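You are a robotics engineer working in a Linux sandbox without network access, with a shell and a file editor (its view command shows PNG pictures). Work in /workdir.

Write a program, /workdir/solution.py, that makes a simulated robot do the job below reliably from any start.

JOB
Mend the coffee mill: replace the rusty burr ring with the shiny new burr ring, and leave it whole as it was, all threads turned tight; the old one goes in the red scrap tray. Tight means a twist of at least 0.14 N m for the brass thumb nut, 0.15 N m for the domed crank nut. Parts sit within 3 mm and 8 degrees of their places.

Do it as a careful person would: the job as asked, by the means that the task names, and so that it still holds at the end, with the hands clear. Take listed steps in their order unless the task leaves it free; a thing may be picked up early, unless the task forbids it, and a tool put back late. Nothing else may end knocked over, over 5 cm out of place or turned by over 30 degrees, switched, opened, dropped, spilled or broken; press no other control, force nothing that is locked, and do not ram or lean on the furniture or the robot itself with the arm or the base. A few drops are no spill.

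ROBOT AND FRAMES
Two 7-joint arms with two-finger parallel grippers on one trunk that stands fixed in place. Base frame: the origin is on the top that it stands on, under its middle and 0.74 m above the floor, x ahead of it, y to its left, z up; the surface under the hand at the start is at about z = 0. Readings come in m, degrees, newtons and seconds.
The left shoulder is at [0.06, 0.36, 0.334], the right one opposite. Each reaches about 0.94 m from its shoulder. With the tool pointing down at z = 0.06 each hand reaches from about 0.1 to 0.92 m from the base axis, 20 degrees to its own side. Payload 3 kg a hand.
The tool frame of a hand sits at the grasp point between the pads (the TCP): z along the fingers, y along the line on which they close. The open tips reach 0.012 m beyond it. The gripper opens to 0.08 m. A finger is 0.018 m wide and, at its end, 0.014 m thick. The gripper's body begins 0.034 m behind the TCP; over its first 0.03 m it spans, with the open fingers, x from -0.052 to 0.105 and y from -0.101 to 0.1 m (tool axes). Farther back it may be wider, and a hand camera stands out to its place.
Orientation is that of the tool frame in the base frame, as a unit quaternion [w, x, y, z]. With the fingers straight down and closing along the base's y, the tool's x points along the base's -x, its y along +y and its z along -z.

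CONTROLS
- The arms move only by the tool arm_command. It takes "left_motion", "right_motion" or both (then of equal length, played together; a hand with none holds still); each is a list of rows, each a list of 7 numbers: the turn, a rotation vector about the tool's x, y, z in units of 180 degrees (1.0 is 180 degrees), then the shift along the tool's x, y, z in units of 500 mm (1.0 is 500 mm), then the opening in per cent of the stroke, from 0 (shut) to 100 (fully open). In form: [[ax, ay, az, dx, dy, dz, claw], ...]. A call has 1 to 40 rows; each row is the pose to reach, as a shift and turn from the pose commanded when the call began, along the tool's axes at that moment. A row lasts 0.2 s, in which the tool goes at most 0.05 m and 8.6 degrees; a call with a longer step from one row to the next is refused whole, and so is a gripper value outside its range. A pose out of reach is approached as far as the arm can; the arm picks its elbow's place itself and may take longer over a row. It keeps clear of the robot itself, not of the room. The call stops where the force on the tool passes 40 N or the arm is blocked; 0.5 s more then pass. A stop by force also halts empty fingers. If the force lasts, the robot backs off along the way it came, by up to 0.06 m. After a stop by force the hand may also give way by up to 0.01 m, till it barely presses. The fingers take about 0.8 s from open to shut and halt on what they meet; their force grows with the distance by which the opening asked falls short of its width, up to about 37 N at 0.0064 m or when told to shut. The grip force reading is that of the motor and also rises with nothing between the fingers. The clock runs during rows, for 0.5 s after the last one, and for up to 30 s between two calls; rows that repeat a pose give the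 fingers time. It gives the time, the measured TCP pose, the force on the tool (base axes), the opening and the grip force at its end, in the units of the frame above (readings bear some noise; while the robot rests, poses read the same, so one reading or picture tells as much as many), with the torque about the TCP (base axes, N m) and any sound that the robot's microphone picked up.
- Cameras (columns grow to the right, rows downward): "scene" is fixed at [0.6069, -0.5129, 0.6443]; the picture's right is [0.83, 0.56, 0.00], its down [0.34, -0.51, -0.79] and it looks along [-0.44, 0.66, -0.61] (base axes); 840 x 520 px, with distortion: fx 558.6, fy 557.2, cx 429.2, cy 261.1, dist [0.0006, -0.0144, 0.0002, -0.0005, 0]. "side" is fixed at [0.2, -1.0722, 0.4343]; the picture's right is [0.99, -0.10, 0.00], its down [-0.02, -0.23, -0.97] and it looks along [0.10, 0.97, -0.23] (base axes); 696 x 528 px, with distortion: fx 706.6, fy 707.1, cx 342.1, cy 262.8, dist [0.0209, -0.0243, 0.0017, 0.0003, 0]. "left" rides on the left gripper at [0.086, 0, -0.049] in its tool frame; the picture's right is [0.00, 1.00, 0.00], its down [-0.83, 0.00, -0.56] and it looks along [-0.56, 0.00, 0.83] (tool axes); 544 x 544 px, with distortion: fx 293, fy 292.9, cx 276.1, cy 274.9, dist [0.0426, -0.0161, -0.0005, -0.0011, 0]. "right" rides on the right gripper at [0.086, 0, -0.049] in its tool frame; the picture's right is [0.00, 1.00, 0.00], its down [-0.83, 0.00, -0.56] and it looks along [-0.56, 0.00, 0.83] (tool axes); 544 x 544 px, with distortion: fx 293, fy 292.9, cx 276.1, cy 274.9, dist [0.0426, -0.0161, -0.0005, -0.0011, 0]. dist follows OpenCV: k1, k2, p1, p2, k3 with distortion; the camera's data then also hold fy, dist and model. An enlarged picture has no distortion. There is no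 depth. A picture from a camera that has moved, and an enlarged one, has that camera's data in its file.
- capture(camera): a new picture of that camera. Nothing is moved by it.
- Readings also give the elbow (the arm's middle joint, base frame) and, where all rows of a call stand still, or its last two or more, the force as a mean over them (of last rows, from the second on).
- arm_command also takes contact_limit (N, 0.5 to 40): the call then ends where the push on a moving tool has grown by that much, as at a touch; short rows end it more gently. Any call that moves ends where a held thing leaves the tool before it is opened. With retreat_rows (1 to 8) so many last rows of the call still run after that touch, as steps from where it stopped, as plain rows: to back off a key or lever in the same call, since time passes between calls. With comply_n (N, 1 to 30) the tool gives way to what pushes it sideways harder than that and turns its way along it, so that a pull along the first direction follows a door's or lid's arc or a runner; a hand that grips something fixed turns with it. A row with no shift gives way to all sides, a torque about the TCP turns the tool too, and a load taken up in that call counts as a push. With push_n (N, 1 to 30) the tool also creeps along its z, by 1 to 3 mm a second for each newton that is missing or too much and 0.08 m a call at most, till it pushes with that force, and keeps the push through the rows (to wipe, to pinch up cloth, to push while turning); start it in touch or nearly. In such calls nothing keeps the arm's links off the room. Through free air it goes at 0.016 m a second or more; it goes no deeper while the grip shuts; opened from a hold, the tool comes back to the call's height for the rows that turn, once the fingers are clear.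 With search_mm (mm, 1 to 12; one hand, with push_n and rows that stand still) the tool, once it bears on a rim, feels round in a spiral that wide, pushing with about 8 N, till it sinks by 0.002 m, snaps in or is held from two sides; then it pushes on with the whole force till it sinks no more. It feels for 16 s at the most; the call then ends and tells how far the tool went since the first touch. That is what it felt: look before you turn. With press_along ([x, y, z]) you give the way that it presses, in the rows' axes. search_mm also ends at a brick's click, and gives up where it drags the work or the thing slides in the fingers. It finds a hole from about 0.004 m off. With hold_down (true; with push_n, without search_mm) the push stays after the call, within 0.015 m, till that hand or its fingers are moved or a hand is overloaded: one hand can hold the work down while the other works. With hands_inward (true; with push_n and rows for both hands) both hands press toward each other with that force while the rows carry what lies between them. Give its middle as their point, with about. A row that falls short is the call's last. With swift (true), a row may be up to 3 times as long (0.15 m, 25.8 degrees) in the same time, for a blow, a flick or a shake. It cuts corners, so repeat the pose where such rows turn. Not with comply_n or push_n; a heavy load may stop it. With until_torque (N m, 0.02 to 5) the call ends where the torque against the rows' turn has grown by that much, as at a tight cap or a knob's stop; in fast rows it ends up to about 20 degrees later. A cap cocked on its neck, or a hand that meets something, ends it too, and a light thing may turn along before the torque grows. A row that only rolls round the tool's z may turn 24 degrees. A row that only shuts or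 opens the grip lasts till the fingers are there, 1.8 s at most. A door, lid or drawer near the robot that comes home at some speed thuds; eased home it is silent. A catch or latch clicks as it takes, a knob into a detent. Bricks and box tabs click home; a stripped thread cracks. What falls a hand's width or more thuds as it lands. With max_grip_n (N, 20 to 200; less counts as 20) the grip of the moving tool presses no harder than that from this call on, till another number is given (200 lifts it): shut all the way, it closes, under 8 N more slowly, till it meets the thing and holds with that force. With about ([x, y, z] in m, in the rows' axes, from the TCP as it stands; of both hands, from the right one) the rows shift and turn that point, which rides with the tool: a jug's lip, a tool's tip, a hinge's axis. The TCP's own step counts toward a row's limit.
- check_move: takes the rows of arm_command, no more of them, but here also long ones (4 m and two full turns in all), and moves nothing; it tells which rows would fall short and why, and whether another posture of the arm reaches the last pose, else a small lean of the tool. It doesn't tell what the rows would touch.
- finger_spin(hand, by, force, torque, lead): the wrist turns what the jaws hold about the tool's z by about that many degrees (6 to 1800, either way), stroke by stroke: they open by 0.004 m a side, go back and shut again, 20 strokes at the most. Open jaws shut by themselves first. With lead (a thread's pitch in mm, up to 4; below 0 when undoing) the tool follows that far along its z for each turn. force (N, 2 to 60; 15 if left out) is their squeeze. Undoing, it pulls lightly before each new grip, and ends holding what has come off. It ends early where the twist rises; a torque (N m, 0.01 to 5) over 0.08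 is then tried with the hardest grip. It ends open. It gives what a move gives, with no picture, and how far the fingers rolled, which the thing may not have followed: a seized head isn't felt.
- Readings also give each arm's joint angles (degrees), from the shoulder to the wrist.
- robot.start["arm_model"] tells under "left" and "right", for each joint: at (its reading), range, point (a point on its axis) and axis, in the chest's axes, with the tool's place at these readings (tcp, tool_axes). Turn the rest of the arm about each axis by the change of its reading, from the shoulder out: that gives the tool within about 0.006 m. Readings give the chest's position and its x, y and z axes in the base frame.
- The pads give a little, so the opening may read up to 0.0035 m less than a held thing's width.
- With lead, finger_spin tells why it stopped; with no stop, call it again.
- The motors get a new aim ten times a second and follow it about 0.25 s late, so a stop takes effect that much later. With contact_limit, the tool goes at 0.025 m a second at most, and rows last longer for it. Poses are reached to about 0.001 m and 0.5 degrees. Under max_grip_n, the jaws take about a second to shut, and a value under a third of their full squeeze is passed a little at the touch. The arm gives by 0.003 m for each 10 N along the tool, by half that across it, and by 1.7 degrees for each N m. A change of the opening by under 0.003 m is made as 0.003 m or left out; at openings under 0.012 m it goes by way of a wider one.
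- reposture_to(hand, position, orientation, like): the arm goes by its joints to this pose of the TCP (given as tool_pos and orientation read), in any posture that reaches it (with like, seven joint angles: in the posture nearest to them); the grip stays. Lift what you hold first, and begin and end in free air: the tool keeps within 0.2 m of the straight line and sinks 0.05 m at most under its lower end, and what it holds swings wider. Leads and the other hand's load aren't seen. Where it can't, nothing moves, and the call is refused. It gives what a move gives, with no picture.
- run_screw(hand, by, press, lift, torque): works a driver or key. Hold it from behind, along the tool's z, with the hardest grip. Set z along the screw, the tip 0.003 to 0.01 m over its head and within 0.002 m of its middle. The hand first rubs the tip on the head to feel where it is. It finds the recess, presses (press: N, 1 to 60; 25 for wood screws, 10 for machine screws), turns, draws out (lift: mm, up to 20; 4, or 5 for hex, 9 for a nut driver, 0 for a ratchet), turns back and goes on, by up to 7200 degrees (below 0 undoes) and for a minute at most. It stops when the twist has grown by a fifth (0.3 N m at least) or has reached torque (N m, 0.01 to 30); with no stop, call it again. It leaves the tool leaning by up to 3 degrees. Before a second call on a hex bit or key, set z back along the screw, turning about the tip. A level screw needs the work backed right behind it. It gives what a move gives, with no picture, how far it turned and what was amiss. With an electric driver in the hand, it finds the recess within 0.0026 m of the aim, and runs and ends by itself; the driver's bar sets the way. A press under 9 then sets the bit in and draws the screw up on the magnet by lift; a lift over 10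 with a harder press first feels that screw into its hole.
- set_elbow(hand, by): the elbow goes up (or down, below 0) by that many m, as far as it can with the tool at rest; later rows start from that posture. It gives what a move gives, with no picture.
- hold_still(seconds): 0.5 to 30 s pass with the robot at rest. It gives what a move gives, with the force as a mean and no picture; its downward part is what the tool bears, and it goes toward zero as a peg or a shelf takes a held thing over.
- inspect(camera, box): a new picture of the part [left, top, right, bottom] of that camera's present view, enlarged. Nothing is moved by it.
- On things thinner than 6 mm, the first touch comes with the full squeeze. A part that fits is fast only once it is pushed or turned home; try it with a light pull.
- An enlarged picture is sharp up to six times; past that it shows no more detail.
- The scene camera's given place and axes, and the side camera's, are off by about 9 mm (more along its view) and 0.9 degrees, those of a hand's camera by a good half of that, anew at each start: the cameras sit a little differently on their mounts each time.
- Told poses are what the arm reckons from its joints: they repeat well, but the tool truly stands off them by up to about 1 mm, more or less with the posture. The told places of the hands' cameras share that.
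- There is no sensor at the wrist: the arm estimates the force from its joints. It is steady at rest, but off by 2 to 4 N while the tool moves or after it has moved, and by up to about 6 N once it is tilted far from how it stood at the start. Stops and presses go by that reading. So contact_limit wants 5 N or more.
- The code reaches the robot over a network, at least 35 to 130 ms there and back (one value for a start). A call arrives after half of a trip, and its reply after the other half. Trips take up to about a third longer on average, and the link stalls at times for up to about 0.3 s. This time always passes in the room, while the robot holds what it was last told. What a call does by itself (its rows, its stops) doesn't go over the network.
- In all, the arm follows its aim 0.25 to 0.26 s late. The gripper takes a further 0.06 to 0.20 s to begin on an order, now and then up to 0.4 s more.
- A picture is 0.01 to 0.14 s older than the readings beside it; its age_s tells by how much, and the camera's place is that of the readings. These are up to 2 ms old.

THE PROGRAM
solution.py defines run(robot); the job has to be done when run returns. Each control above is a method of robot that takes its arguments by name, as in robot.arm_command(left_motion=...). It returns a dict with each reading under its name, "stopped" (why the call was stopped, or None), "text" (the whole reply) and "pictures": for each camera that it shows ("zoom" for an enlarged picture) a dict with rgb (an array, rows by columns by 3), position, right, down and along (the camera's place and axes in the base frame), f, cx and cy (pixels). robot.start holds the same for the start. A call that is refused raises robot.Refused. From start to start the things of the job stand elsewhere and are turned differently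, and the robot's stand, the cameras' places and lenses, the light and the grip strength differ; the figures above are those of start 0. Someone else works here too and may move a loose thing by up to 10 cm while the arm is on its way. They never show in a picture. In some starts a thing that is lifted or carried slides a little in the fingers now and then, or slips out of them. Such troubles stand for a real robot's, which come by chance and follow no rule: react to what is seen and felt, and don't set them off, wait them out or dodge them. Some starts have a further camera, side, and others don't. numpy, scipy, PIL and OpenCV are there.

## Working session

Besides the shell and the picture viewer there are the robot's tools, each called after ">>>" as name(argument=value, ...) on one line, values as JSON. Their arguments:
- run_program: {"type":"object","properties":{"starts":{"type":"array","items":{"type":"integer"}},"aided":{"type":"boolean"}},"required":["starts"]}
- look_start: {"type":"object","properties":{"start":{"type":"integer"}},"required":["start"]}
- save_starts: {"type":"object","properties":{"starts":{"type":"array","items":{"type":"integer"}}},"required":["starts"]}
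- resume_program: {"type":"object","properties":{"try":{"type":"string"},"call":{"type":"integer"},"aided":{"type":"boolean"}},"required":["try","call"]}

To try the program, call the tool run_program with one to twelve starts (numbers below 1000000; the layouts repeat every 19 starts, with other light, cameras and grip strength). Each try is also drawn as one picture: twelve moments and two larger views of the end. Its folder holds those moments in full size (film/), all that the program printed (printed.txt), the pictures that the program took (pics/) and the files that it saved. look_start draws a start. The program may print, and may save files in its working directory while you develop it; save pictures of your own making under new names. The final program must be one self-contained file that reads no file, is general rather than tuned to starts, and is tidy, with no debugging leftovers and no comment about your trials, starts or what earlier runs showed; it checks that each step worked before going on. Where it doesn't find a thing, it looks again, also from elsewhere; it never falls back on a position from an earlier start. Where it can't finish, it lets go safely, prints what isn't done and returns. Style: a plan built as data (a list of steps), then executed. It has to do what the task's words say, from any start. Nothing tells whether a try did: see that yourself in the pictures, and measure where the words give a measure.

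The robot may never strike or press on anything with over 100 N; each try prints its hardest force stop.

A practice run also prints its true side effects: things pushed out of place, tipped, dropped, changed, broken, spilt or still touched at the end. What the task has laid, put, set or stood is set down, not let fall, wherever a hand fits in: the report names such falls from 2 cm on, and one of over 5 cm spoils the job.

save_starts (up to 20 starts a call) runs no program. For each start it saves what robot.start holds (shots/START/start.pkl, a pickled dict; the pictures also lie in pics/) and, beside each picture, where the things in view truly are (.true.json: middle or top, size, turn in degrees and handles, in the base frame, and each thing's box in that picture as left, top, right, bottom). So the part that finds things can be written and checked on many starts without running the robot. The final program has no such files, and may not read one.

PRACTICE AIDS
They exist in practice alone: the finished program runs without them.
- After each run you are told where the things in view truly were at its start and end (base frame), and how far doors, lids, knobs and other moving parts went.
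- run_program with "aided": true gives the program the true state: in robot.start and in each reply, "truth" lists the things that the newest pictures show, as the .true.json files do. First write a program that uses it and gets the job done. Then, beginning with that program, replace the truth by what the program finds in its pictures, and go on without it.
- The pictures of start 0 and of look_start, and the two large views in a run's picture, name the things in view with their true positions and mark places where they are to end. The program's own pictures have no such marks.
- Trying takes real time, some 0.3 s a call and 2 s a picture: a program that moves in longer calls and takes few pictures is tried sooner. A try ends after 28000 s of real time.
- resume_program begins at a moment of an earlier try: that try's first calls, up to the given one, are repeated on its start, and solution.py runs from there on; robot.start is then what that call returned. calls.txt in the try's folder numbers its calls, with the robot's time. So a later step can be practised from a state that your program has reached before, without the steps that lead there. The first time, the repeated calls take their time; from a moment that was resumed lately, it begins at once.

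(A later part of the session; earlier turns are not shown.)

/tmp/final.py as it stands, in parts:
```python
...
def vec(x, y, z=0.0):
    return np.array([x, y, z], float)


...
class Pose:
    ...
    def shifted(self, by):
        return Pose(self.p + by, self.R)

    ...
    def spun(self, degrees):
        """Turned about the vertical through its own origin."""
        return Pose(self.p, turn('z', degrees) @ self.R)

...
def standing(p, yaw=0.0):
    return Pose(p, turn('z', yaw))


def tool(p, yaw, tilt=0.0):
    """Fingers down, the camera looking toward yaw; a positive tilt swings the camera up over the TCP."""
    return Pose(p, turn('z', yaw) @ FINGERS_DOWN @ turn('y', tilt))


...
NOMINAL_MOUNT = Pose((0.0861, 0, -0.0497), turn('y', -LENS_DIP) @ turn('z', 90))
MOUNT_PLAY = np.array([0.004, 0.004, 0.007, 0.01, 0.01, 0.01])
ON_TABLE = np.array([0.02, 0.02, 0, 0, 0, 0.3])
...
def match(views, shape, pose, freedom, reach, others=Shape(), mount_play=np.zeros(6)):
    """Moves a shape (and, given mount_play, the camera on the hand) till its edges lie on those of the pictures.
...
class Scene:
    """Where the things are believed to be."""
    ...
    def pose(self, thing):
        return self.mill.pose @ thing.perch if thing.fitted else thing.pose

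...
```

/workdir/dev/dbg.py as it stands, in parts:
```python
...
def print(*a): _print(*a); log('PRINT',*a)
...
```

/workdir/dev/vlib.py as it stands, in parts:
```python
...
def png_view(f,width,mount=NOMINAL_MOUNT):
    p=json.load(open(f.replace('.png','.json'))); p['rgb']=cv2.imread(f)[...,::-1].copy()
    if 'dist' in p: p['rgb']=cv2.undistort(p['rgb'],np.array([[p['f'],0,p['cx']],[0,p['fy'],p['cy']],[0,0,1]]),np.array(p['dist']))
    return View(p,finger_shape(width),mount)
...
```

```bash
cd /workdir; grep -n -B8 -A4 "passed\|40 N\|force on the tool" runs/077_start251/log.txt | cut -c1-260 | head -60; grep -n "STEP" runs/077_start251/log.txt; cat > /tmp/r249.py <<'EOF'
exec(open('/workdir/dev/vlib.py').read())
P='/workdir/runs/076_start249/pics/'
V=lambda n,m=NOMINAL_MOUNT,w=0.04:png_view(P+f'{n:03d}_zoom.png',w,m)
sc=Scene(); shape=sc.shape(sc.mill)
views=[V(n) for n in (28,30,32)]; pose=standing(vec(0.399,0.042),-89)
for reach in (0.024,0.012,0.004): pose,s=match(views,shape,pose,ON_TABLE,reach,mount_play=MOUNT_PLAY)
mount=views[0].mount; print(pose.p,pose.yaw,s)
for n in ('domed nut','crank','first thumb nut','second thumb nut','rusty burr ring'): sc.things[n].fitted=False
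shape=sc.shape(sc.mill)
for ns in ([344,346],[369,371],[415,417],[427,429]):
    vs=[V(n,mount) for n in ns]
    best=max((match(vs,shape,pose.shifted(vec(x,y)).spun(w),ON_TABLE,0.008) for x in (-0.024,-0.012,0,0.012,0.024) for y in (-0.024,-0.012,0,0.012,0.024) for w in (-10,0,10)),key=lambda f:f[1])
    print(ns,[v.tool.p.round(3) for v in vs],best[0].p.round(4),round(best[0].yaw,1),round(best[1],2),flush=True)
EOF
python3 /tmp/r249.py
```

```text
136-  =check_load  crank  inside [ 0.2 -0.  -1.7][ 0.   3.7 -0. ] seen [ 0.4  0.1 -2.5][ 0.1  6.  -0.3] ([96], 0.67)
137-    #97 t178.8 Rarm5 p[0.4517, -0.2827, 0.0722] F[0.1, 1.1, 0.4] Tz0.02 w0.0197 g35.6 J[12, 10, 0, 157, 11, 10, -44]  
138-        T crank[([0.472, -0.247, 0.077], 60.0, 1)]
139-    #98 t181.2 Rarm9 p[0.4522, -0.2826, 0.0304] F[0.6, 0.7, -2.3] Tz0.12 w0.0197 g35.4 J[9, 19, 4, 155, 14, 3, -46]  
140-        T crank[([0.473, -0.247, 0.035], 60.0, 1)]
141-    #99 t184.0 Rarm11 p[0.4519, -0.2828, 0.0129] F[1.5, -0.2, 1.3] Tz0.08 w0.0197 g35.9 J[7, 23, 6, 154, 14, 0, -47]  
142-        T crank[([0.472, -0.247, 0.019], 60.0, 0)]
143-  =lower  err [ 0.   0.1 -0.4] F[ 1.5 -0.2  1.3] crank
144:    #100 t184.9 Rarm1 p[0.4518, -0.2828, 0.0127] F[2.5, -1.0, 0.1] Tz0.02 w0.0338 g0.0 J[8, 23, 5, 154, 14, 0, -46] stopped in row 1 (right hand): the force on the tool passed its limit at 40 N (the readings are from after the stop); the commanded pose is 
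145-    #101 t186.1 Rarm3 p[0.4525, -0.2826, 0.0725] F[2.7, 0.4, 0.2] Tz-0.09 w0.0338 g0.1 J[12, 10, 0, 157, 11, 10, -43]  
146-  =best_match crank (0.4526,-0.2821,0.0000|60.6,0.0) ([102], 0.5) was (0.4518,-0.2830,0.0000|60.2,0.0)
147-  =best_match crank (0.4526,-0.2821,0.0000|60.6,0.0) ([102], 0.5) was (0.4518,-0.2830,0.0000|60.2,0.0)
148-  =locate crank at [ 0.472 -0.248  0.019] (0.4526,-0.2821,0.0000|60.6,0.0) mid [ 0.4724 -0.2468  0.019 ] ([102], np.float64(0.22)) 1s
--
557-  =best_match coffee mill (0.2062,0.0205,0.0000|-75.6,0.0) ([377, 379], 0.78) was (0.2055,0.0199,0.0000|-75.7,0.0)
558-  =check_load  hopper  inside [ 0.1 -0.   0. ][0. 0. 0.] seen [0.2 0.3 1.1][-0.  -0.6  0.2] ([380], 0.56)
559-    #381 t767.0 Rarm1 p[0.2063, 0.0206, 0.244] F[-1.0, 0.4, -3.4] Tz0.06 w0.0638 g36.5 J[56, -17, 13, 151, 5, 46, 66]  
560-        T hopper[([0.207, 0.021, 0.217], -30.0, 0)]
561-    #382 t767.8 Rarm1 p[0.2061, 0.021, 0.2341] F[0.3, 1.3, -2.5] Tz0.1 w0.0638 g36.3 J[56, -16, 13, 152, 5, 44, 66]  
562-        T hopper[([0.207, 0.021, 0.207], -30.0, 0)]
563-    #383 t776.4 Rarm40 p[0.2064, 0.0203, 0.1622] F[-1.5, 0.6, -1.7] Tz0.01 w0.0638 g36.0 J[55, -6, 14, 155, 2, 31, 68]  
564-        T hopper[([0.207, 0.02, 0.135], -30.0, 0)]
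565:    #384 t778.0 Rarm11 p[0.2054, 0.0207, 0.159] F[-2.5, 2.2, 0.4] Tz-0.06 w0.0638 g36.0 J[55, -5, 15, 155, 2, 31, 68] stopped in row 5 (right hand): the force on the tool changed by as much as was asked; the commanded pose now lies on the row's line, as fa
566-        T hopper[([0.206, 0.02, 0.132], -31.0, 2)]
567:    #385 t779.4 Rarm10 p[0.2056, 0.0204, 0.1583] F[-2.6, 1.6, -1.1] Tz-0.06 w0.0638 g35.4 J[55, -5, 15, 155, 3, 30, 68] stopped in row 4 (right hand): the force on the tool changed by as much as was asked; the commanded pose now lies on the row's line, as 
568-        T hopper[([0.206, 0.02, 0.131], -31.0, 1)]
569-  =lower  err [-1.  -0.2 13.3] F[-2.6  1.6 -1.1] hopper
570-    #386 t781.0 Rarm5 p[0.2057, 0.0205, 0.1583] F[-4.6, -1.3, -1.2] Tz-0.21 w0.0638 g36.2 J[55, -5, 15, 155, 3, 30, 68]  
571-        T hopper[([0.206, 0.02, 0.131], -30.0, 1)]
--
612-    #418 t833.2 Rarm4 p[0.2059, 0.0181, 0.2596] F[1.2, -1.0, 0.3] Tz0.05 w0.0207 g36.2 J[58, -19, 11, 150, 5, 49, -134]  
613-        T thumb[([0.207, 0.018, 0.254], -117.0, 0), ([0.34, -0.116, 0.008], 149.0, 0)]
614-  =best_match coffee mill (0.2060,0.0187,0.0000|-73.2,0.0) ([417, 419], 0.76) was (0.2057,0.0184,0.0000|-73.2,0.0)
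615-  =check_load  first thumb nut  inside [ 0.4  0.  -0.2][0. 0. 0.] seen [ 0.5  0.4 -1. ][-0.1  0.9 -0.1] ([420], 0.86)
616-    #421 t835.5 Rarm3 p[0.2658, -0.0139, 0.1997] F[0.3, -0.7, -0.6] Tz-0.14 w0.0207 g36.1 J[54, -12, 6, 154, 2, 38, -142]  
617-        T thumb[([0.266, -0.014, 0.194], -117.0, 0), ([0.34, -0.116, 0.008], 149.0, 0)]
618-    #422 t836.8 Rarm4 p[0.2655, -0.0142, 0.126] F[-0.9, 1.0, 0.8] Tz0.05 w0.0207 g36.3 J[53, 0, 6, 156, 0, 24, -140]  
619-        T thumb[([0.266, -0.014, 0.121], -117.0, 0), ([0.34, -0.116, 0.008], 149.0, 0)]
620:    #423 t838.9 Rarm9 p[0.2657, -0.0135, 0.1192] F[-1.3, 0.0, 0.4] Tz0.03 w0.0207 g36.1 J[53, 1, 6, 156, 0, 23, -140] stopped in row 8 (right hand): the force on the tool changed by as much as was asked; the commanded pose now lies on the row's line, as fa
621-        T thumb[([0.266, -0.013, 0.114], -117.0, 0), ([0.34, -0.116, 0.008], 149.0, 0)]
622:    #424 t840.6 Rarm5 p[0.2654, -0.0141, 0.1144] F[-0.2, 1.8, 1.7] Tz0.08 w0.0207 g36.1 J[53, 2, 6, 156, 0, 22, -140] stopped in row 5 (right hand): the force on the tool changed by as much as was asked; the commanded pose now lies on the row's line, as fa
623-        T box[([0.206, 0.018, 0.087], -73.0, 0)] new[([0.206, 0.018, 0.093], 107.0, 0)] hopper[([0.206, 0.018, 0.118], -28.0, 0)] thumb[([0.266, -0.014, 0.109], -117.0, 0), ([0.34, -0.116, 0.008], 149.0, 0)]
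624-  =lower  err [-0.3 -0.6  0.1] F[-0.2  1.8  1.7] first thumb nut
625-    #425 t841.5 Rarm1 p[0.2654, -0.0141, 0.1143] F[-0.4, 1.5, 1.4] Tz0.08 w0.0298 g0.0 J[53, 2, 6, 156, 0, 22, -140]  
626-  screw_down first thumb nut 
--
1058-        T dome[([0.205, 0.019, 0.256], 142.0, 0)]
1059-  =best_match coffee mill (0.2057,0.0186,0.0000|-73.4,0.0) ([797, 799], 0.68) was (0.2057,0.0186,0.0000|-73.4,0.0)
1060-        T dome[([0.205, 0.018, 0.256], 142.0, 0)]
1061-  =check_load  domed nut  inside [-0.3 -0.  -0.2][ 0.  0. -0.] seen [-0.7  0.4 -0. ][-0.  -0.5  0.1] ([800], 0.7)
1062-    #801 t1504.6 Rarm2 p[0.2057, 0.0183, 0.202] F[0.0, 1.0, -1.2] Tz0.0 w0.023 g36.5 J[59, -12, 10, 154, 4, 38, -67]  
1063-        T dome[([0.205, 0.019, 0.198], 142.0, 0)]
1064-    #802 t1505.4 Rarm1 p[0.2058, 0.0186, 0.1924] F[0.1, 0.3, -0.4] Tz0.0 w0.023 g35.9 J[59, -11, 10, 154, 3, 37, -67]  
1065-        T dome[([0.205, 0.019, 0.189], 142.0, 0)]
1066:    #803 t1507.7 Rarm9 p[0.2057, 0.0182, 0.1804] F[1.2, -0.2, 0.5] Tz-0.05 w0.023 g35.9 J[59, -9, 10, 154, 3, 34, -67] stopped in row 9 (right hand): the force on the tool changed by as much as was asked; the commanded pose now lies on the row's line, as 
1067-        T dome[([0.205, 0.018, 0.177], 142.0, 0)]
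1068-  =lower  err [-0.2 -0.2  0.3] F[ 1.2 -0.2  0.5] domed nut
1069-    #804 t1508.7 Rarm1 p[0.2057, 0.0182, 0.1803] F[1.4, 0.6, 0.4] Tz-0.06 w0.032 g0.0 J[59, -9, 10, 154, 3, 34, -67]  
1070-        T box[([0.205, 0.019, 0.087], -74.0, 0)] dome[([0.205, 0.019, 0.177], 142.0, 0)]
1:STEP survey  call 0 t0
51:STEP lay_aside domed nut call 39 t48.9
108:STEP lay_aside crank call 75 t149.3
149:STEP lay_aside first thumb nut call 102 t186.1
210:STEP lay_aside second thumb nut call 140 t313.1
274:STEP lay_aside hopper call 179 t435.1
312:STEP scrap rusty burr ring call 206 t474.1
357:STEP refit new burr ring call 238 t512.7
524:STEP refit hopper call 355 t727.0
584:STEP refit first thumb nut call 396 t806.6
662:STEP refit second thumb nut call 450 t950.8
748:STEP restore_mill  call 510 t1115.1
750:STEP refit crank call 510 t1115.1
799:STEP refit domed nut call 545 t1157.0
1029:STEP refit domed nut call 776 t1463.9
1107:STEP square_up crank call 828 t1600.0
1128:STEP refit domed nut call 848 t1626.7
1161:STEP square_up crank call 877 t1672.2
1169:STEP scrap rusty burr ring call 885 t1678.8
[0.39913143 0.0418377  0.        ] -89.15313549072457 0.675534188747406
[344, 346] [array([0.399, 0.045, 0.26 ]), array([0.399, 0.044, 0.26 ])] [0.3985 0.0441 0.    ] -88.9 0.71
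[369, 371] [array([0.399, 0.044, 0.26 ]), array([0.399, 0.044, 0.26 ])] [0.3994 0.0445 0.    ] -88.8 0.68
[415, 417] [array([0.399, 0.044, 0.26 ]), array([0.399, 0.044, 0.26 ])] [0.4107 0.0251 0.    ] -104.9 0.66
[427, 429] [array([0.36 , 0.035, 0.315]), array([ 0.4  , -0.005,  0.315])] [0.4105 0.0247 0.    ] -105.0 0.54
```

```bash
cd /workdir; cat > solution.py <<'EOF'
def run(robot):
    s=robot.start
    print(s['right_tool_pos'],s['right_orientation'],s['right_gripper_width'],s['right_ft_force'],s['right_wrist_torque'],s['right_joint angles'],s.get('stopped'),s['text'][-300:] if s.get('stopped') else '')
    r=robot.capture(camera='right')
    print([(t['name'][:12],t.get('centre'),t.get('yaw'),t.get('tilt')) for t in r['truth'] if 'box' in t['name'] or 'thumb' in t['name']])
EOF
grep -n "crank\[\|STEP.*crank\|PRINT\|=locate crank\|=best_match crank\|pick_up crank\|=lower.*crank" runs/077_start254/log.txt | sed -E 's/ +T .*(crank\[[^]]*\][^]]*\]).*/ \1/' | cut -c1-170 | head -70
```

```text
3: crank[([0.368, 0.168, 0.166], -77.0, 0)]
68: crank[([0.368, 0.167, 0.164], -77.0, 2)]
70: crank[([0.368, 0.167, 0.164], -77.0, 3)]
72: crank[([0.368, 0.167, 0.163], -77.0, 4)]
74: crank[([0.368, 0.167, 0.163], -77.0, 5)]
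110:STEP lay_aside crank call 75 t151.6
124: crank[([0.369, 0.168, 0.163], -77.0, 5)]
127: crank[([0.368, 0.168, 0.179], -77.0, 5)]
129: crank[([0.368, 0.167, 0.206], -77.0, 5)]
133: crank[([0.368, 0.167, 0.263], -77.0, 5)]
135: crank[([0.368, 0.168, 0.322], -77.0, 5)]
137: crank[([0.508, -0.343, 0.325], 60.0, 1)]
139: crank[([0.509, -0.343, 0.264], 60.0, 1)]
140: crank[([0.509, -0.343, 0.265], 60.0, 1)]
143: crank[([0.509, -0.344, 0.077], 60.0, 1)]
145: crank[([0.508, -0.344, 0.035], 60.0, 1)]
147: crank[([0.508, -0.344, 0.019], 60.0, 0)]
148:  =lower  err [ 0.3 -0.1  0. ] F[-1.9 -1.   4.8] crank
151:  =best_match crank (0.4882,-0.3784,0.0000|60.4,0.0) ([103], 0.49) was (0.4881,-0.3791,0.0000|60.3,0.0)
152:  =best_match crank (0.4882,-0.3784,0.0000|60.4,0.0) ([103], 0.49) was (0.4881,-0.3791,0.0000|60.3,0.0)
153:  =locate crank at [ 0.508 -0.344  0.019] (0.4882,-0.3784,0.0000|60.4,0.0) mid [ 0.5082 -0.3432  0.019 ] ([103], np.float64(0.22)) 1s
268:PRINT To take off the second thumb nut: the right arm was stopped: stopped (right hand): the held thing left the tool; the commanded pose is now the measured one
348:PRINT To put the rusty burr ring in the tray: the right arm was stopped: stopped in row 2 (right hand): the held thing left the tool; the commanded pose is now the me
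466:PRINT To fit the hopper: the hopper is not where it was
566:PRINT To screw on the first thumb nut: the right arm was stopped: stopped (right hand): the held thing left the tool; the commanded pose is now the measured one
759:STEP refit crank call 510 t1069.7
761:  pick_up crank 
768:  =best_match crank (0.4886,-0.3784,0.0000|60.5,0.0) ([516, 518], 0.6) was (0.4882,-0.3784,0.0000|60.4,0.0)
773: crank[([0.509, -0.344, 0.019], 60.0, 0)]
776: crank[([0.508, -0.344, 0.048], 60.0, 0)]
780: crank[([0.508, -0.343, 0.078], 60.0, 0)]
782: crank[([0.51, -0.428, 0.015], -30.0, 144)]
783:PRINT To fit the crank: the right arm was stopped: stopped in row 5 (right hand): the held thing left the tool; the commanded pose is now the measured one
786: crank[([0.502, -0.442, -0.01], -107.0, 168)]
788:STEP refit crank call 528 t1096.6
797:  =locate crank at [ 0.508 -0.343  0.   ] (0.5206,-0.3791,0.0120|-102.7,95.8) mid [ 0.4933 -0.4144  0.0091] ([534, 536], np.float64(0.08)) 4s
818:  =locate crank at [ 0.428 -0.464  0.   ] (0.5132,-0.4062,0.0000|-106.5,0.0) mid [ 0.5017 -0.4451  0.019 ] ([558, 560], np.float64(0.2)) 4s
825:  =locate crank at [ 0.505 -0.466  0.   ] (0.5130,-0.4065,0.0000|-106.5,0.0) mid [ 0.5015 -0.4453  0.019 ] ([566, 568], np.float64(0.23)) 3s
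832:  =locate crank at [ 0.628 -0.343  0.   ] (0.5191,-0.3941,0.0000|-28.7,0.0) mid [ 0.5547 -0.4135  0.019 ] ([574, 576], np.float64(0.02)) 4s
839:  =locate crank at [ 0.568 -0.239  0.   ] (0.5409,-0.2712,0.0000|-111.4,0.0) mid [ 0.5261 -0.3089  0.019 ] ([582, 584], np.float64(0.0)) 4s
846:  =locate crank at [ 0.448 -0.239  0.   ] (0.3899,-0.1408,0.0000|-99.9,0.0) mid [ 0.3829 -0.1807  0.019 ] ([590, 592], np.float64(0.0)) 4s
853:  =locate crank at [ 0.388 -0.343  0.   ] (0.4953,-0.4183,0.0000|162.5,0.0) mid [ 0.4567 -0.4061  0.019 ] ([598, 600], np.float64(0.01)) 4s
860:  =locate crank at [ 0.448 -0.447  0.   ] (0.5131,-0.4066,0.0000|-106.6,0.0) mid [ 0.5015 -0.4454  0.019 ] ([606, 608], np.float64(0.27)) 3s
867:  =locate crank at [ 0.568 -0.447  0.   ] (0.5138,-0.4069,0.0000|-107.1,0.0) mid [ 0.5019 -0.4456  0.019 ] ([614, 616], np.float64(0.28)) 4s
869:  pick_up crank 
876:  =best_match crank (0.5137,-0.4054,0.0000|-105.6,0.0) ([622, 624], 0.23) was (0.5138,-0.4069,0.0000|-107.1,0.0)
877:  =best_match crank (0.5127,-0.4076,0.0000|-105.4,0.0) ([622, 624], 0.22) was (0.5138,-0.4069,0.0000|-107.1,0.0)
878:  =locate crank at [ 0.502 -0.446  0.019] (0.5179,-0.4091,0.0076|-109.5,75.0) mid [ 0.4871 -0.441   0.0133] ([622, 624], np.float64(0.23)) 2s
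879:PRINT To fit the crank: the crank is not where it was
884:STEP refit crank call 627 t1256.7
893:  =locate crank at [ 0.502 -0.446  0.   ] (0.5152,-0.4098,0.0144|-106.6,88.2) mid [ 0.4856 -0.4425  0.0068] ([633, 635], np.float64(0.3)) 4s
914:  =locate crank at [ 0.428 -0.466  0.   ] (0.5131,-0.4068,0.0000|-106.4,0.0) mid [ 0.5017 -0.4456  0.019 ] ([657, 659], np.float64(0.24)) 3s
921:  =locate crank at [ 0.508 -0.466  0.   ] (0.5134,-0.4065,0.0000|-107.2,0.0) mid [ 0.5015 -0.4452  0.019 ] ([665, 667], np.float64(0.21)) 4s
936:  =locate crank at [-0.037  0.076  0.   ] (-0.0743,0.0951,0.0015|88.7,73.0) mid [-0.0915  0.1358  0.0085] ([679, 681], np.float64(0.09)) 3s
943:  =locate crank at [ 0.622 -0.446  0.   ] (0.5884,-0.4637,0.0130|176.0,74.3) mid [ 0.5493 -0.4426  0.0079] ([687, 689], np.float64(0.14)) 4s
950:  =locate crank at [ 0.562 -0.342  0.   ] (0.4983,-0.4548,0.0000|76.2,0.0) mid [ 0.508  -0.4155  0.019 ] ([695, 697], np.float64(0.07)) 4s
957:  =locate crank at [ 0.442 -0.342  0.   ] (0.5001,-0.4510,0.0000|77.4,0.0) mid [ 0.5089 -0.4115  0.019 ] ([703, 705], np.float64(0.06)) 4s
964:  =locate crank at [ 0.382 -0.446  0.   ] (0.4904,-0.4789,0.0000|-180.0,0.0) mid [ 0.4499 -0.4789  0.019 ] ([711, 713], np.float64(0.06)) 4s
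967:  pick_up crank 
974:  =best_match crank (0.5191,-0.4092,0.0089|-108.5,87.4) ([719, 721], 0.28) was (0.5152,-0.4098,0.0144|-106.6,88.2)
975:  =best_match crank (0.5192,-0.4092,0.0088|-108.5,87.2) ([719, 721], 0.28) was (0.5152,-0.4098,0.0144|-106.6,88.2)
976:  =locate crank at [ 0.486 -0.442  0.007] (0.5206,-0.4046,0.0000|-112.6,0.0) mid [ 0.505  -0.4419  0.019 ] ([719, 721], np.float64(0.09)) 2s
977:PRINT To fit the crank: the crank is not where it was
982:STEP refit crank call 724 t1402.1
991:  =locate crank at [ 0.486 -0.442  0.   ] (0.5136,-0.4089,0.0060|-108.5,8.8) mid [ 0.5015 -0.4498  0.0194] ([730, 732], np.float64(0.34)) 4s
1012:  =locate crank at [ 0.3   -0.468  0.   ] (0.2616,-0.4908,0.0103|0.3,94.3) mid [ 0.302  -0.4717  0.0088] ([754, 756], np.float64(0.09)) 3s
1019:  =locate crank at [ 0.333 -0.472  0.   ] (0.2897,-0.4912,0.0041|0.2,92.1) mid [ 0.3302 -0.472   0.0034] ([762, 764], np.float64(0.05)) 4s
1026:  =locate crank at [ 0.344 -0.47   0.   ] (0.3731,-0.4937,0.0090|0.1,92.9) mid [ 0.4136 -0.4746  0.0082] ([770, 772], np.float64(0.03)) 4s
1033:  =locate crank at [ 0.606 -0.442  0.   ] (0.5876,-0.4552,0.0097|-179.4,84.7) mid [ 0.5473 -0.4746  0.0109] ([778, 780], np.float64(0.17)) 4s
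1040:  =locate crank at [ 0.546 -0.339  0.   ] (0.5132,-0.4069,0.0000|0.8,0.0) mid [ 0.5537 -0.4063  0.019 ] ([786, 788], np.float64(0.08)) 4s
```

>>> resume_program(try="076_start249", call=335, aided=true)

```text
start 249: the program ran to its end; ended at 636 s after 1 calls; force stops 0; side effects: cm nut0 is still touched; picture: runs/078_start249/film.png
truly, at the start (base frame, m): coffee mill box middle [0.399, 0.042, 0.087], turned -89.0 degrees; grounds drawer middle [0.383, 0.042, 0.031], turned -89.0 degrees; shiny new burr ring middle [0.293, -0.081, 0.011], turned -68.0 degrees; copper hopper middle [0.399, 0.042, 0.118], turned -44.0 degrees; mill crank middle [0.4, 0.002, 0.166], turned -89.0 degrees; brass thumb nut middle [0.448, -0.005, 0.103], turned -89.0 degrees; brass thumb nut middle [0.35, 0.089, 0.103], turned -89.0 degrees; domed crank nut middle [0.399, 0.042, 0.171], turned -89.0 degrees; rusty burr ring middle [0.399, 0.042, 0.093], turned -89.0 degrees; scrap top [0.176, -0.129, 0.004], turned -72.0 degrees; leaflet middle [0.603, 0.057, 0.133], turned -86.0 degrees
truly, at the end (base frame, m): coffee mill box middle [0.398, 0.045, 0.087], turned -89.0 degrees; grounds drawer middle [0.383, 0.044, 0.031], turned -89.0 degrees; shiny new burr ring middle [0.399, 0.044, 0.093], turned 91.0 degrees; copper hopper middle [0.399, 0.044, 0.118], turned -44.0 degrees; mill crank middle [0.196, 0.136, 0.019], turned -60.0 degrees; brass thumb nut middle [0.448, -0.002, 0.113], turned -131.0 degrees; brass thumb nut middle [0.256, 0.184, 0.008], turned 161.0 degrees; domed crank nut middle [0.412, -0.128, 0.01], turned -159.0 degrees; rusty burr ring middle [0.174, -0.13, 0.015], turned -150.0 degrees; scrap top [0.176,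 -0.129, 0.004], turned -72.0 degrees; leaflet middle [0.603, 0.057, 0.133], turned -86.0 degrees; red scrap tray middle [0.176, -0.129, 0.011], turned -72.0 degrees
[0.4478, -0.0027, 0.1189] [-0.001, 0.999, 0.032, 0.0] 0.0209 [-1.3, -0.6, 2.1] [0.13, -0.07, 0.02] [52.8, 17.1, -9.7, 132.1, 5.6, 31.1, -145.0] None 
[('coffee mill ', [0.398, 0.045, 0.087], -89.0, 0), ('brass thumb ', [0.448, -0.002, 0.113], -131.0, 2), ('brass thumb ', [0.256, 0.184, 0.008], 161.0, 0)]
```

>>> resume_program(try="076_start249", call=339, aided=true)

```text
start 249: the program ran to its end; ended at 651 s after 1 calls; force stops 0; side effects: cm nut0 is still touched; cm hopper is still touched; picture: runs/079_start249/film.png
truly, at the start (base frame, m): coffee mill box middle [0.399, 0.042, 0.087], turned -89.0 degrees; grounds drawer middle [0.383, 0.042, 0.031], turned -89.0 degrees; shiny new burr ring middle [0.293, -0.081, 0.011], turned -68.0 degrees; copper hopper middle [0.399, 0.042, 0.118], turned -44.0 degrees; mill crank middle [0.4, 0.002, 0.166], turned -89.0 degrees; brass thumb nut middle [0.448, -0.005, 0.103], turned -89.0 degrees; brass thumb nut middle [0.35, 0.089, 0.103], turned -89.0 degrees; domed crank nut middle [0.399, 0.042, 0.171], turned -89.0 degrees; rusty burr ring middle [0.399, 0.042, 0.093], turned -89.0 degrees; scrap top [0.176, -0.129, 0.004], turned -72.0 degrees; leaflet middle [0.603, 0.057, 0.133], turned -86.0 degrees
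truly, at the end (base frame, m): coffee mill box middle [0.4, 0.04, 0.087], turned -92.0 degrees; grounds drawer middle [0.385, 0.041, 0.031], turned -93.0 degrees; shiny new burr ring middle [0.4, 0.04, 0.093], turned 88.0 degrees; copper hopper middle [0.4, 0.04, 0.118], turned -47.0 degrees; mill crank middle [0.196, 0.136, 0.019], turned -60.0 degrees; brass thumb nut middle [0.446, -0.009, 0.109], turned -133.0 degrees; brass thumb nut middle [0.256, 0.184, 0.008], turned 161.0 degrees; domed crank nut middle [0.412, -0.128, 0.01], turned -159.0 degrees; rusty burr ring middle [0.174, -0.13, 0.015], turned -150.0 degrees; scrap top [0.176, -0.129, 0.004], turned -72.0 degrees; leaflet middle [0.603, 0.057, 0.133], turned -86.0 degrees; red scrap tray middle [0.176, -0.129, 0.011], turned -72.0 degrees
[0.4462, -0.0137, 0.111] [0.002, 1.0, 0.028, -0.004] 0.0299 [1.8, 3.5, 3.7] [-0.06, 0.12, -0.1] [50.2, 17.2, -8.0, 133.4, 5.0, 30.1, -145.0] None 
[('coffee mill ', [0.4, 0.04, 0.087], -92.0, 0), ('brass thumb ', [0.446, -0.009, 0.109], -133.0, 0), ('brass thumb ', [0.256, 0.184, 0.008], 161.0, 0)]
```

>>> resume_program(try="076_start249", call=340, aided=true)

```text
start 249: the program ran to its end; ended at 660 s after 1 calls; force stops 0; side effects: cm nut0 is still touched; picture: runs/080_start249/film.png
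truly, at the start (base frame, m): coffee mill box middle [0.399, 0.042, 0.087], turned -89.0 degrees; grounds drawer middle [0.383, 0.042, 0.031], turned -89.0 degrees; shiny new burr ring middle [0.293, -0.081, 0.011], turned -68.0 degrees; copper hopper middle [0.399, 0.042, 0.118], turned -44.0 degrees; mill crank middle [0.4, 0.002, 0.166], turned -89.0 degrees; brass thumb nut middle [0.448, -0.005, 0.103], turned -89.0 degrees; brass thumb nut middle [0.35, 0.089, 0.103], turned -89.0 degrees; domed crank nut middle [0.399, 0.042, 0.171], turned -89.0 degrees; rusty burr ring middle [0.399, 0.042, 0.093], turned -89.0 degrees; scrap top [0.176, -0.129, 0.004], turned -72.0 degrees; leaflet middle [0.603, 0.057, 0.133], turned -86.0 degrees
truly, at the end (base frame, m): coffee mill box middle [0.401, 0.038, 0.087], turned -94.0 degrees; grounds drawer middle [0.387, 0.039, 0.031], turned -95.0 degrees; shiny new burr ring middle [0.402, 0.038, 0.093], turned 85.0 degrees; copper hopper middle [0.401, 0.038, 0.118], turned -49.0 degrees; mill crank middle [0.196, 0.136, 0.019], turned -60.0 degrees; brass thumb nut middle [0.446, -0.014, 0.108], turned -60.0 degrees; brass thumb nut middle [0.256, 0.184, 0.008], turned 161.0 degrees; domed crank nut middle [0.412, -0.128, 0.01], turned -159.0 degrees; rusty burr ring middle [0.174, -0.13, 0.015], turned -150.0 degrees; scrap top [0.176, -0.129, 0.004], turned -72.0 degrees; leaflet middle [0.603, 0.057, 0.133], turned -86.0 degrees; red scrap tray middle [0.176, -0.129, 0.011], turned -72.0 degrees
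[0.4457, -0.0134, 0.1109] [-0.001, -0.695, 0.719, 0.0] 0.0212 [0.5, 1.0, 4.2] [0.45, 0.08, -0.04] [66.6, 18.6, -23.4, 133.4, 14.5, 30.4, -56.3] None 
[('coffee mill ', [0.401, 0.038, 0.087], -94.0, 0), ('brass thumb ', [0.446, -0.014, 0.108], -60.0, 0), ('brass thumb ', [0.256, 0.184, 0.008], 161.0, 0)]
```

>>> resume_program(try="076_start249", call=346, aided=true)

```text
start 249: the program ran to its end; ended at 692 s after 1 calls; force stops 0; side effects: cm nut0 is still touched; picture: runs/081_start249/film.png
truly, at the start (base frame, m): coffee mill box middle [0.399, 0.042, 0.087], turned -89.0 degrees; grounds drawer middle [0.383, 0.042, 0.031], turned -89.0 degrees; shiny new burr ring middle [0.293, -0.081, 0.011], turned -68.0 degrees; copper hopper middle [0.399, 0.042, 0.118], turned -44.0 degrees; mill crank middle [0.4, 0.002, 0.166], turned -89.0 degrees; brass thumb nut middle [0.448, -0.005, 0.103], turned -89.0 degrees; brass thumb nut middle [0.35, 0.089, 0.103], turned -89.0 degrees; domed crank nut middle [0.399, 0.042, 0.171], turned -89.0 degrees; rusty burr ring middle [0.399, 0.042, 0.093], turned -89.0 degrees; scrap top [0.176, -0.129, 0.004], turned -72.0 degrees; leaflet middle [0.603, 0.057, 0.133], turned -86.0 degrees
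truly, at the end (base frame, m): coffee mill box middle [0.405, 0.033, 0.087], turned -99.0 degrees; grounds drawer middle [0.39, 0.035, 0.031], turned -100.0 degrees; shiny new burr ring middle [0.404, 0.033, 0.093], turned 81.0 degrees; copper hopper middle [0.404, 0.033, 0.118], turned -54.0 degrees; mill crank middle [0.196, 0.136, 0.019], turned -60.0 degrees; brass thumb nut middle [0.445, -0.022, 0.106], turned 160.0 degrees; brass thumb nut middle [0.256, 0.184, 0.008], turned 161.0 degrees; domed crank nut middle [0.412, -0.128, 0.01], turned -159.0 degrees; rusty burr ring middle [0.174, -0.13, 0.015], turned -150.0 degrees; scrap top [0.176, -0.129, 0.004], turned -72.0 degrees; leaflet middle [0.603, 0.057, 0.133], turned -86.0 degrees; red scrap tray middle [0.176, -0.129, 0.011], turned -72.0 degrees
[0.4449, -0.0229, 0.1107] [-0.003, -0.696, 0.718, 0.001] 0.0209 [0.1, -2.8, 6.0] [0.12, 0.26, 0.12] [62.1, 17.3, -19.8, 134.7, 11.8, 29.8, -55.4] None 
[('coffee mill ', [0.405, 0.033, 0.087], -99.0, 0), ('brass thumb ', [0.445, -0.022, 0.106], 160.0, 0), ('brass thumb ', [0.256, 0.184, 0.008], 161.0, 0)]
```

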